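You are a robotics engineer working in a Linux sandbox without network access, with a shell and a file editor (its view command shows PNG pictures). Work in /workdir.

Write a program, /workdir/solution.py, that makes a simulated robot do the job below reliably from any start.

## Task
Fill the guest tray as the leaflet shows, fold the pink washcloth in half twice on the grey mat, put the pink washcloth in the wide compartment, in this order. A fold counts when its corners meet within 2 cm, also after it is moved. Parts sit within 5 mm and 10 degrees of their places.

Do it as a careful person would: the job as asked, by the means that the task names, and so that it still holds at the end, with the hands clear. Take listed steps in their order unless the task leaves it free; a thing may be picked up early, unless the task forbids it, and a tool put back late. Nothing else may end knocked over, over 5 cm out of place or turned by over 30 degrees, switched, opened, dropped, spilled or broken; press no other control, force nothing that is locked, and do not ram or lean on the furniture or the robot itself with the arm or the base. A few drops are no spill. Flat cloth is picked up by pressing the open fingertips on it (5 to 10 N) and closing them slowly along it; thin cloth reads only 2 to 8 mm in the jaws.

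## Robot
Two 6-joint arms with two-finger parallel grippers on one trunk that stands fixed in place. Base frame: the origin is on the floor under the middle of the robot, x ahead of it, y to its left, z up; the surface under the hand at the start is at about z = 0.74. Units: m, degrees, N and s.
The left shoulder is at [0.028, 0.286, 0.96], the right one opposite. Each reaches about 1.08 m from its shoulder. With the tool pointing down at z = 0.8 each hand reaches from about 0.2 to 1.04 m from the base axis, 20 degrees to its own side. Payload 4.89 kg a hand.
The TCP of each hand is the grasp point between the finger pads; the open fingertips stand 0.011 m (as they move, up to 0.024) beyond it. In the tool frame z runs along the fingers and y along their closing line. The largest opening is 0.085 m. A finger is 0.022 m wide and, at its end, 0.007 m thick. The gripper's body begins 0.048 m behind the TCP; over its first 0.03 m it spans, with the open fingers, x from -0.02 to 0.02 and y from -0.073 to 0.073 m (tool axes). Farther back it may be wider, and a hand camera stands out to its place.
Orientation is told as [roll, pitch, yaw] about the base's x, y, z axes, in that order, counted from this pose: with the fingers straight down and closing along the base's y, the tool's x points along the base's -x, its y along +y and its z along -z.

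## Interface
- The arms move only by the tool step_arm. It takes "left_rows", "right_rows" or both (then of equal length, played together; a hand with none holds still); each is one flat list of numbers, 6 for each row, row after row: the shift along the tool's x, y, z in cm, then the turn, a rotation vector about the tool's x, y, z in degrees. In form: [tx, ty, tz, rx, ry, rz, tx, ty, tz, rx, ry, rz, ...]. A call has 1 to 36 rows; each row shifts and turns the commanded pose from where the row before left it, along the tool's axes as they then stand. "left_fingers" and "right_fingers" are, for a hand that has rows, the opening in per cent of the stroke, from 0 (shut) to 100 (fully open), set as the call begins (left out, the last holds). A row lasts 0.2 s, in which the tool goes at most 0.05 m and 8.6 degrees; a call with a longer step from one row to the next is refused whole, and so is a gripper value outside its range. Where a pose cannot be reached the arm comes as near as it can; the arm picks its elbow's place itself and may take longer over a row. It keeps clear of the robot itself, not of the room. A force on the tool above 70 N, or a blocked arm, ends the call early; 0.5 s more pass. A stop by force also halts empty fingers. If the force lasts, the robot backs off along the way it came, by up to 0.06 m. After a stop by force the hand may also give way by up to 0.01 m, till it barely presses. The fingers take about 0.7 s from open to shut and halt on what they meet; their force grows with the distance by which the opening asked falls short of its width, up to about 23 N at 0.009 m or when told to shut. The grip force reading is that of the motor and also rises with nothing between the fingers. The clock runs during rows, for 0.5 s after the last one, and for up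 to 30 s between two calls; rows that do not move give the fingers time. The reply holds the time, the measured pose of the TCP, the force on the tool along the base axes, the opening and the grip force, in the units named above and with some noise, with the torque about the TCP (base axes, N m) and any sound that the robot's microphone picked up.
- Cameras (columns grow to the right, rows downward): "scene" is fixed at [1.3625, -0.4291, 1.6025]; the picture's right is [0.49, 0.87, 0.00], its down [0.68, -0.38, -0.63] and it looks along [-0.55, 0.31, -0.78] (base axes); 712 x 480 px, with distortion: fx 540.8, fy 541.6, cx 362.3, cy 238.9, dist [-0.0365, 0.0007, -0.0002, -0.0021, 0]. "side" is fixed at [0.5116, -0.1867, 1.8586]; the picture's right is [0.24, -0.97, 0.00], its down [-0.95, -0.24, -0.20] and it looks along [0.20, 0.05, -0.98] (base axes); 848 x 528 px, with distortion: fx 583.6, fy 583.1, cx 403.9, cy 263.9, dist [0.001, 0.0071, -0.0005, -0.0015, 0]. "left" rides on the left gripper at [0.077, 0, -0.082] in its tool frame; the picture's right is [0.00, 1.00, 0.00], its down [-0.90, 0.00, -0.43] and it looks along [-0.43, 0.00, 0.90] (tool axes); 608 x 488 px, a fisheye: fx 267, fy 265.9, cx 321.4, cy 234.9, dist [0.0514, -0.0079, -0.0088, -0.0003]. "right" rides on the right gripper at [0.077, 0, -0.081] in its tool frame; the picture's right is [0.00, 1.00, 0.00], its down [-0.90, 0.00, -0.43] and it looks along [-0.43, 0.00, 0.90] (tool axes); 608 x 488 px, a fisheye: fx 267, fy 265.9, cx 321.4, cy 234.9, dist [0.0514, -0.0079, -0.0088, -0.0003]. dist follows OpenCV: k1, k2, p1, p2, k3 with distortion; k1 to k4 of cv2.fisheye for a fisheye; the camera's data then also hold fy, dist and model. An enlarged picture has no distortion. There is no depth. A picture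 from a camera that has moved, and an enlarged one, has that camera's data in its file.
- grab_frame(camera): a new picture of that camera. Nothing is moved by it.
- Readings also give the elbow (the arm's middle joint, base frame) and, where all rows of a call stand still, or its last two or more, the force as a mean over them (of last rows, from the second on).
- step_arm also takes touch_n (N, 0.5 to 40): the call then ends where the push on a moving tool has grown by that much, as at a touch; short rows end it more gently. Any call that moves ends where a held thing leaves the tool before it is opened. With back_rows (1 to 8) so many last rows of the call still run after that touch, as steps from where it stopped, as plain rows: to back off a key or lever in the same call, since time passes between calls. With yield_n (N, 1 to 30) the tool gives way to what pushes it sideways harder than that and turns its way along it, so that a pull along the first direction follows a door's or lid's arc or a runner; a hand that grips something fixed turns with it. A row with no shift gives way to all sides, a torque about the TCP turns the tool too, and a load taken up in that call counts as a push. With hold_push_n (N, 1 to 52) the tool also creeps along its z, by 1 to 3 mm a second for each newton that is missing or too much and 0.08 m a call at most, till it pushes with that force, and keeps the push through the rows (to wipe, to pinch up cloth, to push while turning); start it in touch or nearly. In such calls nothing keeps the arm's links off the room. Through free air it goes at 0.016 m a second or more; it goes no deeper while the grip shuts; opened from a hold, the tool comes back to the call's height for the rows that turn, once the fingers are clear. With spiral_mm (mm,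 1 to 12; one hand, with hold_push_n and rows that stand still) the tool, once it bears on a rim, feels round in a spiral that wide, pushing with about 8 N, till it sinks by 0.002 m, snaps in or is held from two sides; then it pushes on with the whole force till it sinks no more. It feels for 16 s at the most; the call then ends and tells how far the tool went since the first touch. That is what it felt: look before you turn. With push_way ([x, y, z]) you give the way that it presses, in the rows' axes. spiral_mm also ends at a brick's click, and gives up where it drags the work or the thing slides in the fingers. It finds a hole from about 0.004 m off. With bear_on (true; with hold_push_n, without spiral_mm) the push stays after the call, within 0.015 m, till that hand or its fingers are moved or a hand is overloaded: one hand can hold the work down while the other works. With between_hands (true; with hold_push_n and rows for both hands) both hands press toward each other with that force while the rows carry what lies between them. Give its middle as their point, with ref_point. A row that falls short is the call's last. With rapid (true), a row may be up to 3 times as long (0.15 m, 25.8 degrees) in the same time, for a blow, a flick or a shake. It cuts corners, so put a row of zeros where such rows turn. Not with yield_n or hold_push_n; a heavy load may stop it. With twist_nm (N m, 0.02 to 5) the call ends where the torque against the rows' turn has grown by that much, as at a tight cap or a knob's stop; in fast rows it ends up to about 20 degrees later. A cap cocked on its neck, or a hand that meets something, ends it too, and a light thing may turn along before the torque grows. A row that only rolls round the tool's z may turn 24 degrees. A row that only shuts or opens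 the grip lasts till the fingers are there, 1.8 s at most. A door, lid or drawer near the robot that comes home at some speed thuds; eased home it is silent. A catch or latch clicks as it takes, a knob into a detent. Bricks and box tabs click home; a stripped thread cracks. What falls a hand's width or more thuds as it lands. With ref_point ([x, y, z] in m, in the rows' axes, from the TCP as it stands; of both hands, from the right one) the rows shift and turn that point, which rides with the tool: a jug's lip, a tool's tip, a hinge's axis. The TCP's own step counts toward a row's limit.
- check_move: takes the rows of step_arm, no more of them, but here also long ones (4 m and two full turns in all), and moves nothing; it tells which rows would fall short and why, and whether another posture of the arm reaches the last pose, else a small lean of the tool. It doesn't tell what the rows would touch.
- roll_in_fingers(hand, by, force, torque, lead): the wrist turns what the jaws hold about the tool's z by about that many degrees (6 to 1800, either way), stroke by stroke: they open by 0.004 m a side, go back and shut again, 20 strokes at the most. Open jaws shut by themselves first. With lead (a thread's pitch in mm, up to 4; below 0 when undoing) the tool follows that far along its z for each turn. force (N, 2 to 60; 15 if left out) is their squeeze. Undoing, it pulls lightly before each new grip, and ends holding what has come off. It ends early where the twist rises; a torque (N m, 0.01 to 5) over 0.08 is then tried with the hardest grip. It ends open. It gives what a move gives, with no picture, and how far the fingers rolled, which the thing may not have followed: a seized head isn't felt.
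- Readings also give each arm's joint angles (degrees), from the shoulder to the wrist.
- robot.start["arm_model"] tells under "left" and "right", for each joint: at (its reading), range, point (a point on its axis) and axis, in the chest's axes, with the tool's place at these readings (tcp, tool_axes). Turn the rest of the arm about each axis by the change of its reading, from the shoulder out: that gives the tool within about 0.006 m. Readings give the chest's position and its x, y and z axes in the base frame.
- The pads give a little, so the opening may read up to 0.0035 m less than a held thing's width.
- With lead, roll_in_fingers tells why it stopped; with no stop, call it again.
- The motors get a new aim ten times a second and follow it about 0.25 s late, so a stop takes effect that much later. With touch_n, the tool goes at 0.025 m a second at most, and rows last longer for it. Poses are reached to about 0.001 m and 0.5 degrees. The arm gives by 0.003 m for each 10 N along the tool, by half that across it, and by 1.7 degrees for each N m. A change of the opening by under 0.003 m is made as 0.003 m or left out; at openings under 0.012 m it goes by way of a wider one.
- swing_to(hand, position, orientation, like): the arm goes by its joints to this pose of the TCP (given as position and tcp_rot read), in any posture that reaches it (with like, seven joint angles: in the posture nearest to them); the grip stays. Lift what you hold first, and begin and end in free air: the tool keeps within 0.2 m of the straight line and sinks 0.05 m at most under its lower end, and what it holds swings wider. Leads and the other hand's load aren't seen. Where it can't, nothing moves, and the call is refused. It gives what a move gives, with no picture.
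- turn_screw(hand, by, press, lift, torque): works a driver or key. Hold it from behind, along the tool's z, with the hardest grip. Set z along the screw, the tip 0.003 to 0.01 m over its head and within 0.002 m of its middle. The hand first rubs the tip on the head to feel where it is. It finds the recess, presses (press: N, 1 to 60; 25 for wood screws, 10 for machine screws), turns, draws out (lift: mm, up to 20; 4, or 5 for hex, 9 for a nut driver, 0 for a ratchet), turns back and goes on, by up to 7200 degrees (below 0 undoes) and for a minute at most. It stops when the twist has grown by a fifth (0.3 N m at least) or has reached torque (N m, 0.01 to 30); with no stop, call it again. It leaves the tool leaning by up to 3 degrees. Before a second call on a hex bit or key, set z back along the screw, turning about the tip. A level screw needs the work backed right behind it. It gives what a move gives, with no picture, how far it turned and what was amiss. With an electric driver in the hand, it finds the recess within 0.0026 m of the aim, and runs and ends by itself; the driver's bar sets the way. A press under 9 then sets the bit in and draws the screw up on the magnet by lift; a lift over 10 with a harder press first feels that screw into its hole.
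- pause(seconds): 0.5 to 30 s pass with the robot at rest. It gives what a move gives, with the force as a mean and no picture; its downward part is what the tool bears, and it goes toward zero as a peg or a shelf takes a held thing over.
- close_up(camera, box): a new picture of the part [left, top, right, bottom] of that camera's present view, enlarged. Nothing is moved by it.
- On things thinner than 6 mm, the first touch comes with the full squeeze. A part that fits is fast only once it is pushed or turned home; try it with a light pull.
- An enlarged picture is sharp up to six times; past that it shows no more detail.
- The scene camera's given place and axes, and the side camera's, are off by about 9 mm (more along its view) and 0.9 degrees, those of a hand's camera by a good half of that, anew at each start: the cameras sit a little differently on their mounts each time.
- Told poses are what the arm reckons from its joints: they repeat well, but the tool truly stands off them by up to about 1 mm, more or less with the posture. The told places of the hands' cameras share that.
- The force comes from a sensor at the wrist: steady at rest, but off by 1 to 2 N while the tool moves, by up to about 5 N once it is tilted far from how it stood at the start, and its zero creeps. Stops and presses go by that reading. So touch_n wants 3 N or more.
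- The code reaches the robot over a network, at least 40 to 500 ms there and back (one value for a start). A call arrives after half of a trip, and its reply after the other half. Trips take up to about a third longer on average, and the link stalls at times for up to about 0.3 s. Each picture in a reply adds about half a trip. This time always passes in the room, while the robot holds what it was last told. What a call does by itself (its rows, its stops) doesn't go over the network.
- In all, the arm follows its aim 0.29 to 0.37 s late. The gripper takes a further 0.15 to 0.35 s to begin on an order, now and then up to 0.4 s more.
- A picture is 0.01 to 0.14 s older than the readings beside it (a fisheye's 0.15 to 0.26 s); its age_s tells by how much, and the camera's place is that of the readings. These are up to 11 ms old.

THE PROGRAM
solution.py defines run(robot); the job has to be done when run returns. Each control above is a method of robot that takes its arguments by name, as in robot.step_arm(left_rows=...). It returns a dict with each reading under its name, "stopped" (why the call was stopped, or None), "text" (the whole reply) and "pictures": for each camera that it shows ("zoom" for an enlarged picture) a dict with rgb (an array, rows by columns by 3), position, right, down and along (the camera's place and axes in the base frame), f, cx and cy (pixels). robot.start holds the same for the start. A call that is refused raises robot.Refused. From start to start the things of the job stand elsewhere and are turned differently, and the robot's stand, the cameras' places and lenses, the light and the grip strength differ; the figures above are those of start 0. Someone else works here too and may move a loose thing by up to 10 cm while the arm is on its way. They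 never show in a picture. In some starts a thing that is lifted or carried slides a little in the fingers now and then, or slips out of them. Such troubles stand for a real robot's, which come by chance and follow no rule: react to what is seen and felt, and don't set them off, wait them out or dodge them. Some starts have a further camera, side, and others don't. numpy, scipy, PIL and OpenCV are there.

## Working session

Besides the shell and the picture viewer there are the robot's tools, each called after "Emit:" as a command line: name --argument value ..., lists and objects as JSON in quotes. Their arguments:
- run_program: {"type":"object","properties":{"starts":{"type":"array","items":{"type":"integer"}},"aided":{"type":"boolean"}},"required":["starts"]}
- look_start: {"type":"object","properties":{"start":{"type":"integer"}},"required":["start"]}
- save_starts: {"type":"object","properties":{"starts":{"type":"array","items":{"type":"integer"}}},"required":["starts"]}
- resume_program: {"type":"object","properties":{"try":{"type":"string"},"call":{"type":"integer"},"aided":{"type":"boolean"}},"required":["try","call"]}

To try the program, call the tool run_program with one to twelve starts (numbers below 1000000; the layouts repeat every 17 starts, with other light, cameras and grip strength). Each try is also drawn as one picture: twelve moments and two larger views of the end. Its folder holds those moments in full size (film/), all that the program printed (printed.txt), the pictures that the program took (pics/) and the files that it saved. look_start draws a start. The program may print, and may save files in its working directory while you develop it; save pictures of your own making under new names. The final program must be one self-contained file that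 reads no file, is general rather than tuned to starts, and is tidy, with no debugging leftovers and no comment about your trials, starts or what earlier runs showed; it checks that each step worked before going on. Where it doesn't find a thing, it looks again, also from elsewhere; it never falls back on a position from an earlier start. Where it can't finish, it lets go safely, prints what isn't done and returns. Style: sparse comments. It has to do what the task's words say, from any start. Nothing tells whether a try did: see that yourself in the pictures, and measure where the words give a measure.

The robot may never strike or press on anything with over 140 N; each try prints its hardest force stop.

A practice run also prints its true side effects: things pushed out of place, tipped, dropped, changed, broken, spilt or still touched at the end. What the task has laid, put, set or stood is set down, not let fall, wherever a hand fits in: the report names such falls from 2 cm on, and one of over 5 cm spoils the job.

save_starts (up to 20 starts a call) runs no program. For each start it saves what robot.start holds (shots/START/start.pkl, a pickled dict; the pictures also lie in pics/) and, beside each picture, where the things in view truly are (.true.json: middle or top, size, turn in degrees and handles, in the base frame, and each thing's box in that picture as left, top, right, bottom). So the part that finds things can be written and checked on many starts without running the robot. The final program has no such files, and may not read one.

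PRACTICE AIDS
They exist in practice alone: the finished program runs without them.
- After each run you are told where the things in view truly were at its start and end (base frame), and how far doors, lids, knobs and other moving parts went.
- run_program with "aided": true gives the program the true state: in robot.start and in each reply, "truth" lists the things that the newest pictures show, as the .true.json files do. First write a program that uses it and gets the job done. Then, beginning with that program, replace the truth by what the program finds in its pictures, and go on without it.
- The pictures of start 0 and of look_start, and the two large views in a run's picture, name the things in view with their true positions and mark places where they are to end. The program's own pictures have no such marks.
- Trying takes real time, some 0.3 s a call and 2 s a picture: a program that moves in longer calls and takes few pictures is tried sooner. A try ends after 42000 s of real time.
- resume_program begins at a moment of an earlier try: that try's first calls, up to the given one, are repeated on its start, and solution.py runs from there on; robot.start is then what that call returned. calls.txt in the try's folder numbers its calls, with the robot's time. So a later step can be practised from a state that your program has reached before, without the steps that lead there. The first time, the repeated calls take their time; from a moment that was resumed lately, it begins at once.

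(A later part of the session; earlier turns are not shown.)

View /workdir/runs/025_start51/film.png

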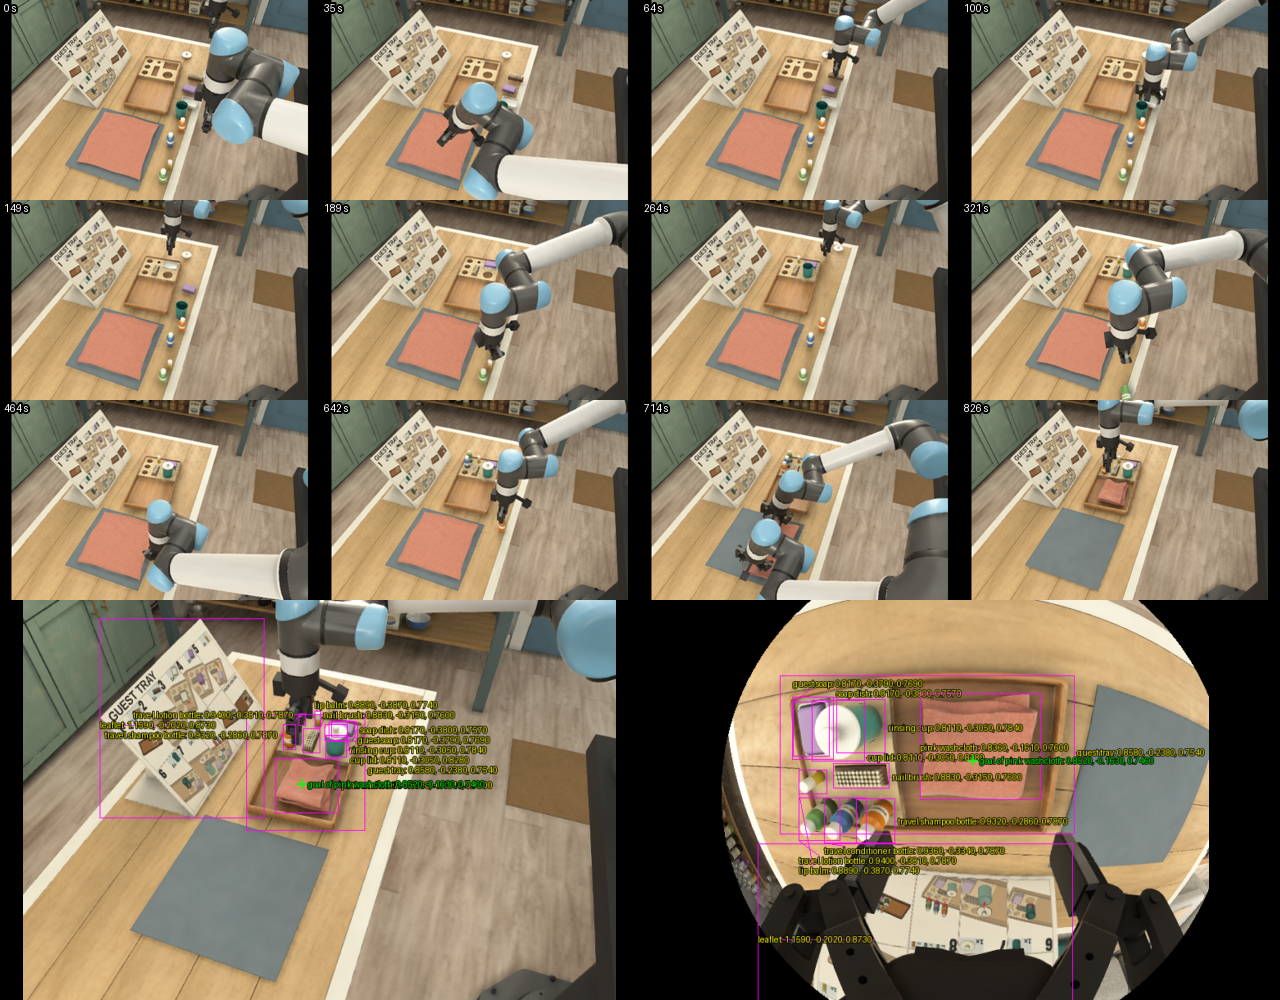

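```bash
cd /workdir && grep -A100 "STATE fold1" runs/025_start51/notes.txt | grep -v "stopped: " | cut -c1-170; cat xlib.py x3.py; for s in 36 44; do grep -A100 "STATE fold2" runs/023_start$s/notes.txt runs/023_start$s/printed.txt -h | grep "press\|shut\|down\|away" | cut -c1-150; done
```

```text
STATE fold1 call 172
[174] t723 glance (-6 126 16) (-12 -131 19) (-9 -125 6) (-12 135 6) top 20 est (-135 131) (-136 -133) (-7 -133) (-4 132)
   sides [131, 265, 129, 264]
[177] t733 press (-6 126 16) (-12 -131 20) (-9 -125 6) (-12 135 6) top 20 l(-64 109 6) w48.8 F[-1, 1, 8]
[182] t748 shut (-17 119 14) (-12 -131 20) (-9 -125 6) (-35 124 6) top 30 l(-63 88 7) w8.3 F[0, 1, 7]
[183] t750 dragged (-16 121 24) (-12 -128 19) (-9 -122 6) (-34 128 15) top 41 l(-65 93 18) w8.3 F[0, -1, 0]
[185] t754 glance (-12 38 129) (-12 -128 19) (-9 -122 6) (-31 49 126) top 143 est (-84 -81) (-84 -124) (-11 -129) (-13 -82)
[186] t757 down (-11 -49 40) (-11 -128 19) (-9 -122 6) (-29 -36 34) top 54 SPREAD 93 l(-65 -71 30) w8.3 F[0, 0, 0]
[189] t762 open (-8 -128 22) (-10 -128 14) (-9 -122 6) (-13 -120 27) top 37 SPREAD 9 l(-65 -98 37) w66.5 F[0, 0, 0]
[190] t765 away (-8 -128 22) (-10 -128 14) (-9 -122 6) (-13 -120 27) top 37 SPREAD 9 l(-65 -98 127) w66.5 F[0, 0, -1]
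STATE fold2 call 190
[192] t771 tray tray 1.000 err  0.0  0.1 -0.5 yaw -0.2 lean 0.0/0 z 0.74
[194] t776 glance (-8 -128 22) (-10 -128 14) (-9 -122 6) (-13 -120 27) top 37 SPREAD 9 est (-134 2) (-138 -128) (-5 -128) (6 3)
   sides [140, 131, 133, 130]
[197] t785 press (-8 -128 23) (-10 -128 15) (-9 -122 6) (-14 -119 27) top 35 SPREAD 10 r(-55 -102 10) w62.7 F[-2, -2, 9]
[202] t795 shut (-16 -98 29) (-21 -99 18) (-25 -101 6) (-24 -71 68) top 68 SPREAD 30 r(-54 -76 13) w13.9 F[1, -2, 8]
[203] t799 up (-15 -63 178) (-20 -63 167) (-23 -62 154) (-25 -41 219) top 218 SPREAD 24 r(-56 -42 164) w12.4 F[0, 1, -1]
[206] t811 down (-50 -51 30) (-50 -43 21) (-42 -43 8) (-26 -50 70) top 70 SPREAD 24 r(-27 -13 18) w11.6 F[2, 0, 4]
[209] t817 open (-76 -59 28) (-77 -53 19) (-59 -45 9) (-68 -52 52) top 52 SPREAD 21 r(-51 -13 21) w55.9 F[0, -1, 0]
[210] t820 away (-76 -59 28) (-77 -53 19) (-59 -45 9) (-68 -53 52) top 52 SPREAD 21 r(-51 -13 111) w55.9 F[0, -1, 0]
[212] t826 glance (-76 -59 28) (-77 -53 19) (-59 -45 9) (-68 -53 52) top 52 SPREAD 21 est (-85 69) (-77 -62) (47 -77) (49 76)
   sides [134, 153, 125, 131]

def xsetup(robot):
    spy=SPY[0]=Spy(robot); pics={}
    for c in ('scene','side','left'):
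        r=robot.grab_frame(camera=c); spy.note(r); pics[c]=r['pictures'][c]
    pics['right']=pics['left']; spy.start=dict(robot.start); spy.start['pictures']=pics
    rig=Rig(spy); table=Table(rig); table.at={MAT:spy.tpose('grey mat'),TRAY:spy.tpose('guest tray')}
    return spy,rig,table,Folder(rig,table)
def corners(F): return carry(inverse(F.axes),SPY[0].truth['pink washcloth']['own_corners'])
def shot(F,tag,cam='scene',r=.11): SPY[0].aim(cam,np.array(SPY[0].truth['pink washcloth']['centre'])+[0,0,.01],r,tag)
def tl(F,hand,tip,yaw=0,lean=(0,0,0),w=0):
    return within_reach(hand,F.axes@frame(tip,turn(np.array(lean,float))@tool_axes(yaw))@frame(-UP*tip_length(w)),carry(F.axes,tip))
def stroke(F,hand,at,by,push):
    rig=F.rig
    rig.go({hand:[tl(F,hand,vec(at[:2],.08)),tl(F,hand,vec(at[:2],.030))]},openings={hand:0})
    rig.play({hand:[rig.pose(hand)]*5},hold_push_n=push); note_cloth('pressed',F)
    p=rig.pose(hand); n=int(np.linalg.norm(by)/.002)+1
    rig.play({hand:[shifted(p,F.axes[:3,:3]@vec(by,0)*k/n) for k in range(1,n+1)]},hold_push_n=push); note_cloth('stroked',F)
    rig.go({hand:[shifted(rig.pose(hand),UP*.05)]}); note_cloth('lifted',F)

def unpinch(F,h,out,opening,steps=3):
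    rig=F.rig; w=np.linspace(rig.opening(h),opening,steps+1)
    for a,b in zip(w,w[1:]):
        rig.play({h:[shifted(rig.pose(h),F.axes[:3,:3]@out*(b-a)/2)]*2},{h:b}); note_cloth('opening',F)
def run(robot):
    spy,rig,table,F=xsetup(robot); h='right'; note_cloth('start',F); out=-LEFT
    try:
        c=corners(F); m=c.mean(0); opening=.062; depth=.048
        spot=vec(m[0]-.05,c[:,1].min()+.005+depth-opening/2,.010)
        rig.go({'left':[PARKED['left']]})
        F.pinch({h:spot},out,opening,12,4,(.004,.03))
        tips={h:spot*[1,1,0]}
        F.draw(tips,out,[(-.045,.09,12),(-.06,.17,15)]); note_cloth('up',F)
        F.axes=F.squared(table.at[TRAY]@frame(COMPARTMENT_MIDDLE),180,90); tips={h:LEFT*-.013}; out=-AHEAD
        F.draw(tips,out,[(-.09,.17,20)],.03)
        F.draw(tips,out,[(-.09,.125,20),(-.045,.10,15)],.02); note_cloth('mid',F)
        F.draw(tips,out,[(-.005,.065,12),(.015,.03,12)],.015); note_cloth('mid',F)
        F.draw(tips,out,[(.028,.017,12)],.01); note_cloth('down',F); shot(F,'down')
        unpinch(F,h,out,.056); shot(F,'open')
        rig.go({h:[shifted(rig.pose(h),UP*.1)]},.02); note_cloth('away',F)
    except Trouble as e: print('TROUBLE',e)
    finally: spy.save()
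[228] t386 shut (-26 -99 29) (-23 -107 22) (-18 -105 19) (-34 -77 66) top 66 SPREAD 32 r(-63 -77 12) w13.5 F[1, -3, 8]
[237] t407 away (-75 -56 18) (-79 -60 11) (-65 -67 9) (-73 -51 28) top 39 SPREAD 17 r(-51 -12 111) w55.9 F[2, 0, -1]
[228] t376 shut (-19 -99 36) (-15 -106 30) (-18 -102 22) (-27 -75 65) top 65 SPREAD 33 r(-57 -76 13) w13.3 F[1, -1, 8]
[237] t399 away (-76 -59 20) (-78 -62 12) (-69 -58 9) (-73 -54 29) top 38 SPREAD 10 r(-50 -13 111) w55.9 F[0, 0, -1]
```

```bash
cd /workdir && for r in 013 014 018 019 020 021 022; do echo == $r; grep -h "SPREAD\|(" runs/${r}_start8/printed.txt | grep -v stopped | cut -c1-135 | grep -v "mid\|opening\|press" | head -8; done; cat x2.py
```

```text
== 013
        t149 w 45.1 40.3 F [0.0, 0.1, 0.0] [0.3, 0.7, 0.2] z 0.9492 0.9185 (886 75 756) (887 90 752) (886 81 746) (884 90 764) 0.779 0.
step    t160 w 45.1 50.0 F [0.0, -0.1, -0.4] [-2.2, -3.1, 7.4] z 0.9494 0.7688 (885 77 755) (887 91 752) (886 81 746) (881 91 768) 0.77
step    t162 w 45.1 35.7 F [-0.1, -0.2, -0.4] [-2.9, -0.3, 8.8] z 0.9495 0.7702 (880 82 764) (883 92 762) (879 83 749) (877 101 784) 0.
step    t163 w 45.1 22.7 F [-0.1, 0.1, -0.1] [-2.8, -5.5, 9.2] z 0.9495 0.773 (877 91 777) (881 99 774) (874 88 752) (876 124 794) 0.79
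step    t165 w 45.1 13.3 F [-0.4, 0.1, -0.2] [-1.0, -1.5, 8.9] z 0.9494 0.7754 (873 99 780) (878 107 778) (870 100 762) (874 136 799) 0
shut    t167 w 45.1 13.3 F [0.0, 0.0, -0.2] [-0.5, -1.4, 7.5] z 0.9494 0.7756 (873 99 780) (878 107 778) (870 100 762) (874 136 799) 0.
up      t170 w 45.1 12.3 F [-0.1, 0.4, 0.3] [0.1, 0.8, -0.7] z 0.9492 0.9274 (869 110 932) (873 118 931) (869 113 915) (869 146 954) 0.
there   t175 w 45.1 11.5 F [-0.3, 0.0, 0.2] [-0.6, 0.5, -0.8] z 0.9492 0.9231 (949 -184 922) (958 -185 918) (954 -178 904) (987 -191 94
== 014
        t175 w 45.1 11.5 F [-0.3, 0.0, 0.2] [-0.6, 0.5, -0.8] z 0.9492 0.9228 (949 -184 922) (958 -185 918) (954 -178 904) (987 -191 94
down    t181 w 45.1 11.5 F [-0.1, 0.3, 0.1] [1.2, -1.2, -0.1] z 0.9492 0.7935 (863 -186 780) (872 -186 780) (874 -178 768) (885 -194 81
open    t184 w 45.1 34.3 F [0.0, 0.4, 0.2] [1.0, -0.4, -1.0] z 0.9492 0.7933 (857 -190 777) (867 -189 777) (868 -181 764) (875 -198 798
away    t187 w 45.1 34.3 F [-0.3, 0.1, 0.3] [0.3, 0.3, -0.6] z 0.9492 0.8822 (839 -194 760) (842 -194 754) (840 -193 749) (857 -196 768
== 018
[0] t149 start (1 -120 16) (2 -105 12) (1 -114 6) (-1 -105 24) top 39 SPREAD 15 l(-185 205 187) w45.1 F[0, 0, 0] r(-184 -395 156) w40.3
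[4] t161 stroked (0 -125 18) (1 -110 13) (1 -114 6) (-2 -111 29) top 38 SPREAD 15 r(-28 -83 18) w0.0 F[0, 2, 2]
[5] t162 lifted (0 -124 16) (1 -109 12) (1 -114 6) (-1 -111 24) top 38 SPREAD 15 r(-28 -84 67) w0.0 F[0, 0, 0]
[8] t169 stroked (0 -125 16) (1 -109 12) (1 -114 6) (0 -111 24) top 38 SPREAD 16 r(-22 -80 24) w0.0 F[0, 0, 0]
[9] t171 lifted (0 -125 16) (1 -109 12) (1 -114 6) (-1 -111 24) top 38 SPREAD 16 r(-22 -80 74) w0.0 F[0, 0, 0]
[13] t182 shut (-2 -125 32) (1 -108 22) (3 -111 8) (-7 -109 45) top 53 SPREAD 17 r(-23 -90 9) w11.2 F[1, 0, 6]
[15] t186 up (-39 -90 179) (-35 -73 169) (-33 -77 156) (-43 -75 192) top 199 SPREAD 17 r(-59 -55 157) w11.2 F[0, 1, -1]
[17] t191 down (41 -96 37) (46 -78 31) (28 -80 16) (34 -82 51) top 56 SPREAD 20 r(25 -59 15) w10.9 F[-4, 3, 7]
== 019
[0] t149 start (1 -120 16) (2 -105 12) (1 -114 6) (-1 -105 24) top 39 SPREAD 15 l(-185 205 187) w45.1 F[0, 0, 0] r(-184 -395 156) w40.3
[8] t170 shut (1 -120 16) (2 -104 12) (1 -114 6) (6 -100 23) top 38 SPREAD 20 r(-113 -56 9) w78.0 F[-47, -8, -5]
== 020
[0] t149 start (1 -120 16) (2 -105 12) (1 -114 6) (-1 -105 24) top 39 SPREAD 15 l(-185 205 187) w45.1 F[0, 0, 0] r(-184 -395 156) w40.3
[8] t171 shut (1 -120 15) (2 -105 12) (1 -114 6) (-2 -105 24) top 51 SPREAD 15 r(-86 -56 12) w14.0 F[-2, 0, 7]
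[10] t175 up (-37 -118 80) (-39 -104 74) (-56 -107 64) (-22 -97 82) top 203 SPREAD 35 r(-51 -56 165) w13.6 F[0, 0, -1]
[13] t184 down (49 -76 18) (51 -61 15) (50 -66 9) (71 -49 10) top 72 SPREAD 35 r(-21 -13 35) w13.3 F[0, 0, 0]
[15] t186 open (50 -76 18) (52 -61 15) (50 -66 9) (71 -49 13) top 64 SPREAD 34 r(-22 -13 38) w50.0 F[0, 0, 0]
[17] t189 away (50 -76 18) (52 -61 15) (50 -66 9) (71 -48 14) top 42 SPREAD 35 r(-61 -13 143) w50.0 F[0, 0, 0]
== 021
[0] t149 start (1 -120 16) (2 -105 12) (1 -114 6) (-1 -105 24) top 39 SPREAD 15 l(-185 205 187) w45.1 F[0, 0, 0] r(-184 -395 156) w40.3
[8] t171 shut (1 -120 15) (2 -105 12) (1 -114 6) (-2 -105 24) top 51 SPREAD 15 r(-86 -56 12) w14.0 F[-2, 0, 7]
[9] t175 up (-34 -118 80) (-36 -104 75) (-52 -108 64) (-19 -97 83) top 203 SPREAD 34 r(-51 -56 165) w13.6 F[0, 0, -1]
[13] t187 down (60 -77 19) (60 -64 15) (62 -67 9) (66 -53 27) top 57 SPREAD 25 r(-30 -13 18) w13.6 F[1, 0, 3]
[15] t190 open (67 -77 19) (67 -64 15) (68 -67 9) (73 -52 26) top 51 SPREAD 25 r(-30 -13 17) w30.4 F[0, 0, 0]
[17] t193 away (67 -77 19) (67 -64 15) (68 -67 9) (73 -52 26) top 43 SPREAD 25 r(-30 -14 141) w30.4 F[0, 0, -1]
== 022
[0] t149 start (1 -120 16) (2 -105 12) (1 -114 6) (-1 -105 24) top 39 SPREAD 15 l(-185 205 187) w45.1 F[0, 0, 0] r(-184 -395 156) w40.3
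[8] t170 shut (-6 -95 43) (-4 -89 38) (-16 -106 17) (-12 -58 60) top 60 SPREAD 48 r(-50 -71 12) w15.0 F[2, 0, 8]
[9] t173 up (-4 -63 186) (-2 -58 183) (-13 -72 173) (-9 -34 210) top 209 SPREAD 38 r(-50 -38 164) w14.7 F[0, 1, -1]
[13] t187 down (-62 -53 40) (-55 -50 35) (-59 -45 9) (-34 -61 55) top 55 SPREAD 30 r(-28 -13 19) w11.5 F[2, 0, 3]
[20] t195 away (-70 -67 19) (-65 -61 14) (-66 -62 9) (-57 -67 29) top 43 SPREAD 13 r(-52 -13 121) w56.7 F[0, 0, 0]

def run(robot):
    spy,rig,table,F=xsetup(robot); h='right'; note_cloth('start',F); out=-AHEAD
    try:
        c=corners(F); m=c.mean(0); opening=.062
        spot=vec(-.1425+opening/2,m[1]+.055,.010)
        rig.go({'left':[PARKED['left']]})
        F.pinch({h:spot},out,opening,12,4,(.004,.03))
        tips={h:spot*[1,1,0]}
        F.draw(tips,out,[(-.045,.09,12),(-.06,.17,15)]); note_cloth('up',F)
        F.axes=F.squared(table.at[TRAY]@frame(COMPARTMENT_MIDDLE),180,90); tips={h:LEFT*-.013}
        F.draw(tips,out,[(-.09,.17,20)],.03)
        F.draw(tips,out,[(-.09,.125,20),(-.045,.10,15)],.02); note_cloth('mid',F)
        F.draw(tips,out,[(-.005,.065,12),(.015,.03,12)],.015); note_cloth('mid',F)
        F.draw(tips,out,[(.03,.017,12)],.01); note_cloth('down',F); shot(F,'down')
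        F.let_go(tips,out,.03,[(.03,.06,12),(.03,.14,12)])
    except Trouble as e: print('TROUBLE',e)
    finally: spy.save()
```

```bash
cd /workdir && ls && wc -l src/*.py
```

```text
a.txt
b.txt
bench.pkl
bench.py
c1.py
c2.py
c3.py
c4.py
c5.py
c6.py
c7.py
c8.py
cal.pkl
cal2.pkl
cal7.npy
cal7b.npy
cal7c.npy
cam0.py
clib.py
data.py
dbg.py
dev.py
e1.py
e2.py
e3.py
e4.py
e5.py
ed.py
f1.py
f2.py
last.sh
lib0.py
m1.py
m10.py
m10_0.pkl
m10_1.pkl
m11.py
m12.py
m13.py
m14.py
m15.py
m2.py
m3.py
m4.py
m5.py
m6.py
m7.py
m7_0.pkl
m7_1.pkl
m8.py
m9.py
mk.sh
mock.py
mock2.py
mont.py
ov.py
paint.pkl
pics
rep.py
runs
sheet.py
shots
solution.py
src
src_old1
src_old2
start0
t1.py
t10.py
t11.py
t12.py
t13.py
t2.py
t3.py
t4.py
t5.py
t6.py
t7.py
t8.py
t9.py
tr.py
v
x1.py
x2.py
x3.py
x4.py
xlib.py
  170 src/a_base.py
  224 src/b_things.py
  196 src/c_vision.py
   58 src/d_finding.py
  120 src/e_rig.py
  259 src/f_table.py
  270 src/g_parts.py
  233 src/h_cloth.py
 1530 total
```

```bash
cd /workdir && cat src/a_base.py src/h_cloth.py
```

```text
"""Fill the guest tray as its leaflet shows, fold the washcloth twice and lay it in the tray."""
from collections import namedtuple
from functools import lru_cache
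from itertools import product

import cv2
import numpy as np
from scipy.spatial import ConvexHull
from scipy.spatial.transform import Rotation

UP = np.array([0.0, 0.0, 1.0])
TABLE_Z = 0.74


class Trouble(Exception):
    """A step that could not be done."""


class Mishap(Trouble):
    """A step went wrong, but may be tried again after a new look."""


# ---------------------------------------------------------------- geometry

def vec(*parts):
    return np.hstack(parts).astype(float)


def unit(v):
    return v / np.maximum(np.linalg.norm(v, axis=-1, keepdims=True), 1e-12)


def turn(degrees):
    return Rotation.from_rotvec(np.radians(degrees)).as_matrix()


def turn_of(matrix):
    return np.degrees(Rotation.from_matrix(matrix).as_rotvec())


def wrap(degrees, period=360.0):
    return (degrees + period / 2) % period - period / 2


def frame(position=(0, 0, 0), axes=None, yaw=0.0):
    pose = np.eye(4)
    pose[:3, :3] = turn(UP * yaw) if axes is None else axes
    pose[:3, 3] = position
    return pose


def place_of(pose):
    return pose[:3, 3].copy()


def yaw_of(pose):
    return np.degrees(np.arctan2(pose[1, 0], pose[0, 0]))


def lean_of(pose):
    return np.degrees(np.arccos(np.clip(pose[2, 2], -1, 1)))


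def lies(pose):
    return int(lean_of(pose) > 45)


def shifted(pose, by):
    return frame(pose[:3, 3] + by, pose[:3, :3])


def nudged(pose, step):
    """The pose after a shift (m) and a turn (degrees) in its own axes."""
    return pose @ frame(step[:3], turn(step[3:]))


def carry(pose, points):
    return np.asarray(points) @ pose[:3, :3].T + pose[:3, 3]


def inverse(pose):
    return frame(-pose[:3, :3].T @ pose[:3, 3], pose[:3, :3].T)


def ring(radius, z, x=0.0, y=0.0, count=40):
    a = np.arange(count) * 2 * np.pi / count
    return np.column_stack([x + radius * np.cos(a), y + radius * np.sin(a), np.full(count, z)])


def oblong(length, width, z, corner=0.0, x=0.0, y=0.0):
    a = np.radians(np.add.outer([0, 90, 180, 270], np.linspace(0, 90, 5) if corner else [45]))
    side = np.array([[1, 1], [-1, 1], [-1, -1], [1, -1]])[:, None]
    xy = side * [length / 2 - corner, width / 2 - corner] + corner * np.dstack([np.cos(a), np.sin(a)])
    xy = xy.reshape(-1, 2) + [x, y]
    return np.column_stack([xy, np.full(len(xy), z)])


def lathe(*profile):
    return np.vstack([ring(radius, z) for radius, z in profile])


def block(length, width, foot, top, corner=0.0, edge=0.0):
    layers = []
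    for a in np.radians([0, 30, 60, 90]) if edge else [0.0]:
        inset, rise = edge * (1 - np.cos(a)), edge * (1 - np.sin(a))
        for z in (foot + rise, top - rise):
            layers.append(oblong(length - 2 * inset, width - 2 * inset, z, corner and max(corner - inset, 1e-4)))
    return np.vstack(layers)


def box(xs, ys, zs):
    return np.array([[x, y, z] for x in xs for y in ys for z in zs], float)


def patch(length, width, z):
    return box(np.arange(-length / 2, length / 2 + 1e-4, 0.002), np.arange(-width / 2, width / 2 + 1e-4, 0.002), [z])


def resample(loop, spacing, image=None):
    """Points on a closed line, evenly spaced on it or on its image, with its direction there."""
    step, image = np.roll(loop, -1, axis=0) - loop, loop if image is None else image
    lengths = np.linalg.norm(np.roll(image, -1, axis=0) - image, axis=1)
    ends = np.cumsum(lengths)
    at = np.arange(spacing / 2, ends[-1], spacing)
    k = np.searchsorted(ends, at)
    return loop[k] + step[k] * (1 - (ends[k] - at) / lengths[k])[:, None], unit(step)[k]


class Solid:
    """The convex hull of some points, and the paints on it."""

    def __init__(self, points, *paints):
        hull = ConvexHull(points)
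        self.points, self.paints = points[hull.vertices], paints
        self.planes = np.unique(hull.equations.round(6), axis=0)

    def hides(self, points, eye, grow):
        """Which of the points have the solid between them and the eye."""
        depth = points @ self.planes[:, :3].T + self.planes[:, 3] - grow
        rate = (eye - points) @ self.planes[:, :3].T
        at = -depth / np.where(np.abs(rate) < 1e-12, 1e-12, rate)
        enter = np.where(rate < 0, at, 0).max(axis=1)
        leave = np.where(rate >= 0, at, 1).min(axis=1)
        return np.maximum(enter, 0) < np.minimum(leave, 1)


class Shape:
    """Convex parts, whose outlines show in a picture, and lines that show where they are not hidden."""

    def __init__(self, parts=(), lines=()):
        self.parts, self.lines = parts, list(lines)

    def hides(self, pose, points, eye, grow):
        back = inverse(pose)
        points, eye = carry(back, points), carry(back, eye)
        hidden = np.zeros(len(points), bool)
        for part in self.parts:
            hidden |= part.hides(points, eye, grow)
        return hidden

    def edges(self, pose, view, spacing):
        """Points, so many pixels apart, on the edges that the view can show; and their directions. In the shape's axes."""
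        loops = list(self.lines)
        for part in self.parts:
            pixels = view.project(carry(pose, part.points)).astype(np.float32)
            loops.append(part.points[cv2.convexHull(pixels, returnPoints=False)[:, 0]])
        points, ways = (np.vstack(a) for a in zip(*(resample(loop, spacing, view.project(carry(pose, loop)))
                                                    for loop in loops)))
        keep = ~self.hides(pose, carry(pose, points), view.eye, -0.0003)
        return points[keep], ways[keep]


# ---------------------------------------------------------------- the washcloth

AHEAD, LEFT = np.eye(3)[:2]
FLAT, HALVED, QUARTERED = (0.26, 0.26), (0.135, 0.265), (0.14, 0.145)
LAST_FOOTHOLD = MAT_SIDE / 2 - 0.006


def corner(outline, x, y):
    """The outline's corner toward a diagonal; where layers differ, as far out as any of them reaches."""
    outward = outline * [x, y, 0]
    near = np.linalg.norm(outward - outward[outward.sum(axis=1).argmax()], axis=1) < 0.018
    return outward[near].max(axis=0) * [x, y, 0]


def edge(outline, at, out, half=0.011):
    """How far out the outline reaches within a finger's width of the line through a point."""
    return (outline[np.abs((outline - at) @ np.cross(UP, out)) < half] @ out).max()


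def foothold(rim, gap):
    """How far out the outer finger comes down: beside the cloth's rim, but not against the side of the mat."""
    return rim + gap if rim > MAT_SIDE / 2 + 0.02 else min(rim + gap, LAST_FOOTHOLD)


def measures(outline, size):
    """Whether the outline is a rectangle of about that depth and width."""
    far_left, far_right, near_right, near_left = (corner(outline, *way) for way in ((1, 1), (1, -1), (-1, -1), (-1, 1)))
    sides = np.linalg.norm([[far_left - near_left, far_left - far_right],
                            [far_right - near_right, near_left - near_right]], axis=2)
    note_sides(sides)
    return np.abs(sides - size).max() < 0.022


class Folder:
    """Works in the mat's axes (x away from the robot, y to its left, z from the table up), later in the tray's."""

    def __init__(self, rig, table):
        self.rig, self.table = rig, table
        self.axes = self.mat = self.squared(table.at[MAT], 90)
        self.skew = 0.0

    @staticmethod
    def squared(pose, period, yaw=0):
        return frame(vec(pose[:2, 3], TABLE_Z), yaw=wrap(yaw_of(pose) + yaw, period))

    def attempt(self, step):
        for _ in range(3):
            try:
                self.axes = self.mat
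                return step()
            except Mishap as mishap:
                print(f"washcloth: {mishap}")
                self.table.let_go()
        raise Trouble("the washcloth could not be handled")

    def outline(self, view, middle, half, height):
        """The outline of the largest pink patch around a point, taken to lie at that height."""
        middle = carry(self.axes, middle)[:2]
        plan = Plan([view], middle - half, middle + half, 0.001)
        mask = cv2.morphologyEx((plan.layer(height, "pink") > 0.5).astype(np.uint8), cv2.MORPH_OPEN, np.ones((3, 3)))
        loops = cv2.findContours(mask, cv2.RETR_EXTERNAL, cv2.CHAIN_APPROX_NONE)[0]
        if not loops or max(map(cv2.contourArea, loops)) < 600:
            raise Mishap("it is not in sight")
        columns, rows = max(loops, key=cv2.contourArea)[:, 0].T
        return carry(inverse(self.axes), plan.points(height)[rows, columns]) * [1, 1, 0]

    def glance(self, hand, middle, half, height):
        view = self.rig.look(hand, carry(self.axes, middle + oblong(2 * half, 2 * half, height)))
        outline = self.outline(view, middle, half, height)
        note_cloth("glance", self, outline, view)
        return outline

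    def survey(self, hand, middle, size, height):
        """The outline of the whole cloth, which has to be of that size; if it isn't, another look is taken."""
        half = max(size) / 2 + 0.05
        for yaw, farther in ((0, 0), (25, 0.06), (-25, 0.06)):
            target = carry(self.axes, middle)
            pose = viewpoint(target, 0.2 + 0.8 * half + farther, yaw_of(self.axes) + yaw, 0)
            self.table.travel(hand, within_reach(hand, pose, target), -1, STROKE, rest=3)
            outline = self.glance(hand, middle, half + farther, height)
            if measures(outline, size):
                return outline
            middle = outline.mean(axis=0)
        raise Trouble("the washcloth does not lie as it should")

    def tool(self, hand, tip, out, lean, opening=0.0, level=False):
        """Fingertips at a point, closing along out, the outer finger lower by lean; tilted as the reach needs."""
        axes = turn(np.cross(UP, out) * lean) @ tool_axes(-90 if out[0] else 0)
        poses = [self.axes @ frame(tip, turn(out * tilt) @ axes) @ frame(-UP * tip_length(opening))
                 for tilt in sorted(range(-24, 25), key=abs)]
        if level:
            return next((pose for pose in poses if reachable(hand, pose, 0.004)), poses[0])
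        return within_reach(hand, poses[0], carry(self.axes, tip))

    def tip(self, hand):
        return carry(inverse(self.axes) @ self.rig.pose(hand), UP * tip_length(self.rig.opening(hand)))

    def hover(self, spots, out, opening, lean):
        table = self.table
        self.rig.go({hand: [table.aloft(hand, self.rig.pose(hand)),
                            table.aloft(hand, self.tool(hand, spot, out, lean, opening, True))]
                     for hand, spot in spots.items()}, openings=dict.fromkeys(spots, opening), rest=3)

    def work_jaws(self, hands, way, openings, **options):
        """Take the jaws through some openings, moving the hands so that the finger opposite to way stays put."""
        rig, way = self.rig, self.axes[:3, :3] @ way
        for before, after in zip(openings, openings[1:]):
            poses = {hand: shifted(rig.pose(hand), way * (after - before) / 2) for hand in hands}
            paths = {hand: [within_reach(hand, pose, carry(pose, UP * tip_length(after)), 0)] * 2
                     for hand, pose in poses.items()}
            stop = rig.play(paths, dict.fromkeys(hands, after), **options)
            if stop and "hold_push_n" in options:
                raise Mishap(stop)

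    def pinch(self, spots, out, opening, lean, steps, thickness):
        """Press the open fingertips on the cloth's edge and close them; with steps, the inner one stays put."""
        rig = self.rig
        tools = {hand: self.tool(hand, spot, out, lean, opening, True) for hand, spot in spots.items()}
        rig.go({hand: [shifted(tool, UP * 0.03), tool @ frame(-UP * 0.004 - UP * 0.001 * lean)]
                for hand, tool in tools.items()})
        rig.play({hand: [rig.pose(hand)] * 7 for hand in spots}, hold_push_n=7)
        note_cloth("press", self)
        self.work_jaws(spots, out, np.linspace(opening, 0.008, steps + 1), hold_push_n=7)
        rig.play({hand: [rig.pose(hand)] * (2 if steps else 5) for hand in spots}, dict.fromkeys(spots, 0), hold_push_n=7)
        note_cloth("shut", self)
        if not all(thickness[0] < rig.opening(hand) < thickness[1] for hand in spots):
            self.release(spots, out, opening)
            raise Mishap("it was not pinched")

    def draw(self, tips, out, waypoints, step=0.025, rest=1):
        """Carry the held edge: the waypoints are (way outward from the tips, height, lean)."""
        self.rig.go({hand: [self.tool(hand, tip + out * way + UP * height, out, lean) for way, height, lean in waypoints]
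                     for hand, tip in tips.items()}, step, rest=rest)
        if any(self.rig.opening(hand) < 0.0015 for hand in tips):
            raise Mishap("it slipped out")

    def release(self, hands, way, opening):
        """Let the pinched flap unroll along way while the other finger stays on the cloth, then rise."""
        rig = self.rig
        note_cloth("down", self)
        self.work_jaws(hands, way, np.linspace(max(map(rig.opening, hands)), opening, 4))
        note_cloth("open", self)
        rig.go({hand: [within_reach(hand, shifted(rig.pose(hand), UP * 0.09))] for hand in hands}, 0.02)
        note_cloth("away", self)

    def first_fold(self):
        """Both hands draw the cloth nearer by its near corners, then lay those on the far ones.

        The top layer goes a little to the right, as the second fold will push it out to the left.
        """
        out, opening, inset = -AHEAD, 0.04, 0.02

        def spot(outline, side):
            at = corner(outline, -1, side) - LEFT * side * inset
            return vec(opening / 2 - foothold(edge(outline, at, out), 0.006), at[1], 0.006)

        whole = self.survey("left", UP * 0, FLAT, 0.006)
        spots = {hand: spot(whole, side) for hand, side in SIDE.items()}
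        self.hover(spots, out, opening, 4)
        flaps = {}
        for hand, side in SIDE.items():
            outline = self.glance(hand, corner(whole, -1, side), 0.05, 0.006)
            if np.linalg.norm(corner(outline, -1, side) - corner(whole, -1, side)) > 0.015:
                raise Mishap("it has been moved")
            spots[hand] = spot(outline, side)
            flaps[hand] = spots[hand][0] + opening / 2 - corner(outline, -1, side)[0]
        self.pinch(spots, out, opening, 4, 0, (0.002, 0.009))
        half = np.linalg.norm(self.tip("left") - self.tip("right")) / 2
        tips = {hand: vec(-0.008, 0.006 + side * half, 0) for hand, side in SIDE.items()}
        start = np.mean([spot[0] for spot in spots.values()])
        self.draw(tips, out, [(-0.005 - start, 0.06, 4), (0.186, 0.12, 4)], rest=3)
        note_cloth("dragged", self)
        far = {hand: corner(self.glance(hand, tips[hand] + LEFT * side * inset, 0.055, 0.006), 1, side)
               for hand, side in SIDE.items()}
        middle, along = (far["left"] + far["right"]) / 2 - LEFT * PRM['shift'], unit(far["left"] - far["right"])
        tips = {hand: middle + along * side * half + out * (flaps[hand] + PRM['flap1']) for hand, side in SIDE.items()}
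        self.skew = far["right"][0] - far["left"][0]
        self.draw(tips, out, [(0.1, 0.125, 10), (0, PRM['z1'], 20)])
        self.release(SIDE, -out, 0.06)

    def second_fold(self):
        """The left hand draws the doubled cloth to the left, then lays its left edge on its right one."""
        out, opening, inset = LEFT, 0.048, 0.06
        outline = self.survey("left", AHEAD * -0.07, HALVED, 0.009)
        far_left = corner(outline, 1, 1)
        spot = far_left - AHEAD * inset
        inner = foothold(edge(outline, spot, out), 0.006) - opening
        spots, flap = {"left": vec(spot[0], inner + opening / 2, 0.007)}, far_left[1] - inner
        self.hover(spots, out, opening, 8)
        self.pinch(spots, out, opening, 8, 4, (0.005, 0.014))
        right = -edge(outline, spot, -out)
        tips = {"left": vec(spot[0], max(right + 0.008, self.room_for_hand() - MAT_SIDE / 2), 0)}
        self.draw(tips, out, [(inner - right, 0.022, 8)], 0.02)
        note_cloth("dragged", self)
        self.draw(tips, out, [(inner - right - 0.03, 0.075, 4), (0.135, 0.12, 0)], rest=3)
        far_right = corner(self.glance("left", tips["left"] + vec(inset - 0.02, -0.02, 0), 0.06, 0.017), 1, -1)
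        tips = {"left": vec(spot[0] + self.skew + PRM['x2'], far_right[1] + flap + PRM['flap2'], 0)}
        self.draw(tips, out, [(0, PRM['z2'], 10)])
        self.release(tips, -out, 0.066)

    def room_for_hand(self):
        """How far in from the mat's right side the cloth has to lie for the right hand to take it there."""
        for margin in np.arange(0.03, 0.15, 0.005):
            tool = self.tool("right", vec(-0.06, margin + 0.022 - MAT_SIDE / 2, 0.01), -LEFT, 12, 0.062, True)
            if self.table.clearance(carry(tool, hand_skin(0.062)), MAT) > 0.015:
                break
        return margin

    def put_away(self):
        """The right hand takes the stack by its open side and draws it, toward the robot, into the compartment."""
        table, out, opening = self.table, -LEFT, 0.062
        table.look_at_tray()
        outline = self.survey("right", vec(-0.07, self.room_for_hand() - 0.085, 0), QUARTERED, 0.018)
        spot = corner(outline, 1, -1) - AHEAD * 0.05
        spot[1] = opening / 2 - foothold(edge(outline, spot, out), 0.008)
        spots, tips = {"right": spot + UP * 0.01}, {"right": spot}
        self.hover(spots, out, opening, 12)
        self.pinch(spots, out, opening, 12, 4, (0.009, 0.02))
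        compartment = self.squared(table.at[TRAY] @ frame(COMPARTMENT_MIDDLE), 180, 90)
        behind = compartment[1, 3] < table.at[TRAY][1, 3]
        height = table.safe_height() + 0.11 - TABLE_Z if behind else 0.17
        self.draw(tips, out, [(-0.045, 0.09, 12), (-0.06, height, 15)])
        note_cloth("up", self)
        self.axes, out = compartment, -AHEAD
        tips = {"right": LEFT * -0.013}
        self.draw(tips, out, [(-0.09, height, 20)], 0.03)
        self.draw(tips, out, [(-0.09, 0.125, 20), (-0.045, 0.1, 15), (-0.005, 0.065, 12)], 0.02, 0)
        self.draw(tips, out, [(0.015, 0.03, 12), (0.028, 0.017, 12)], 0.01)
        self.release(tips, out, 0.056)
        if np.abs(self.survey("right", UP * 0, QUARTERED, 0.02)).max() > 0.105:
            raise Trouble("the washcloth hangs over the compartment's rim")
```

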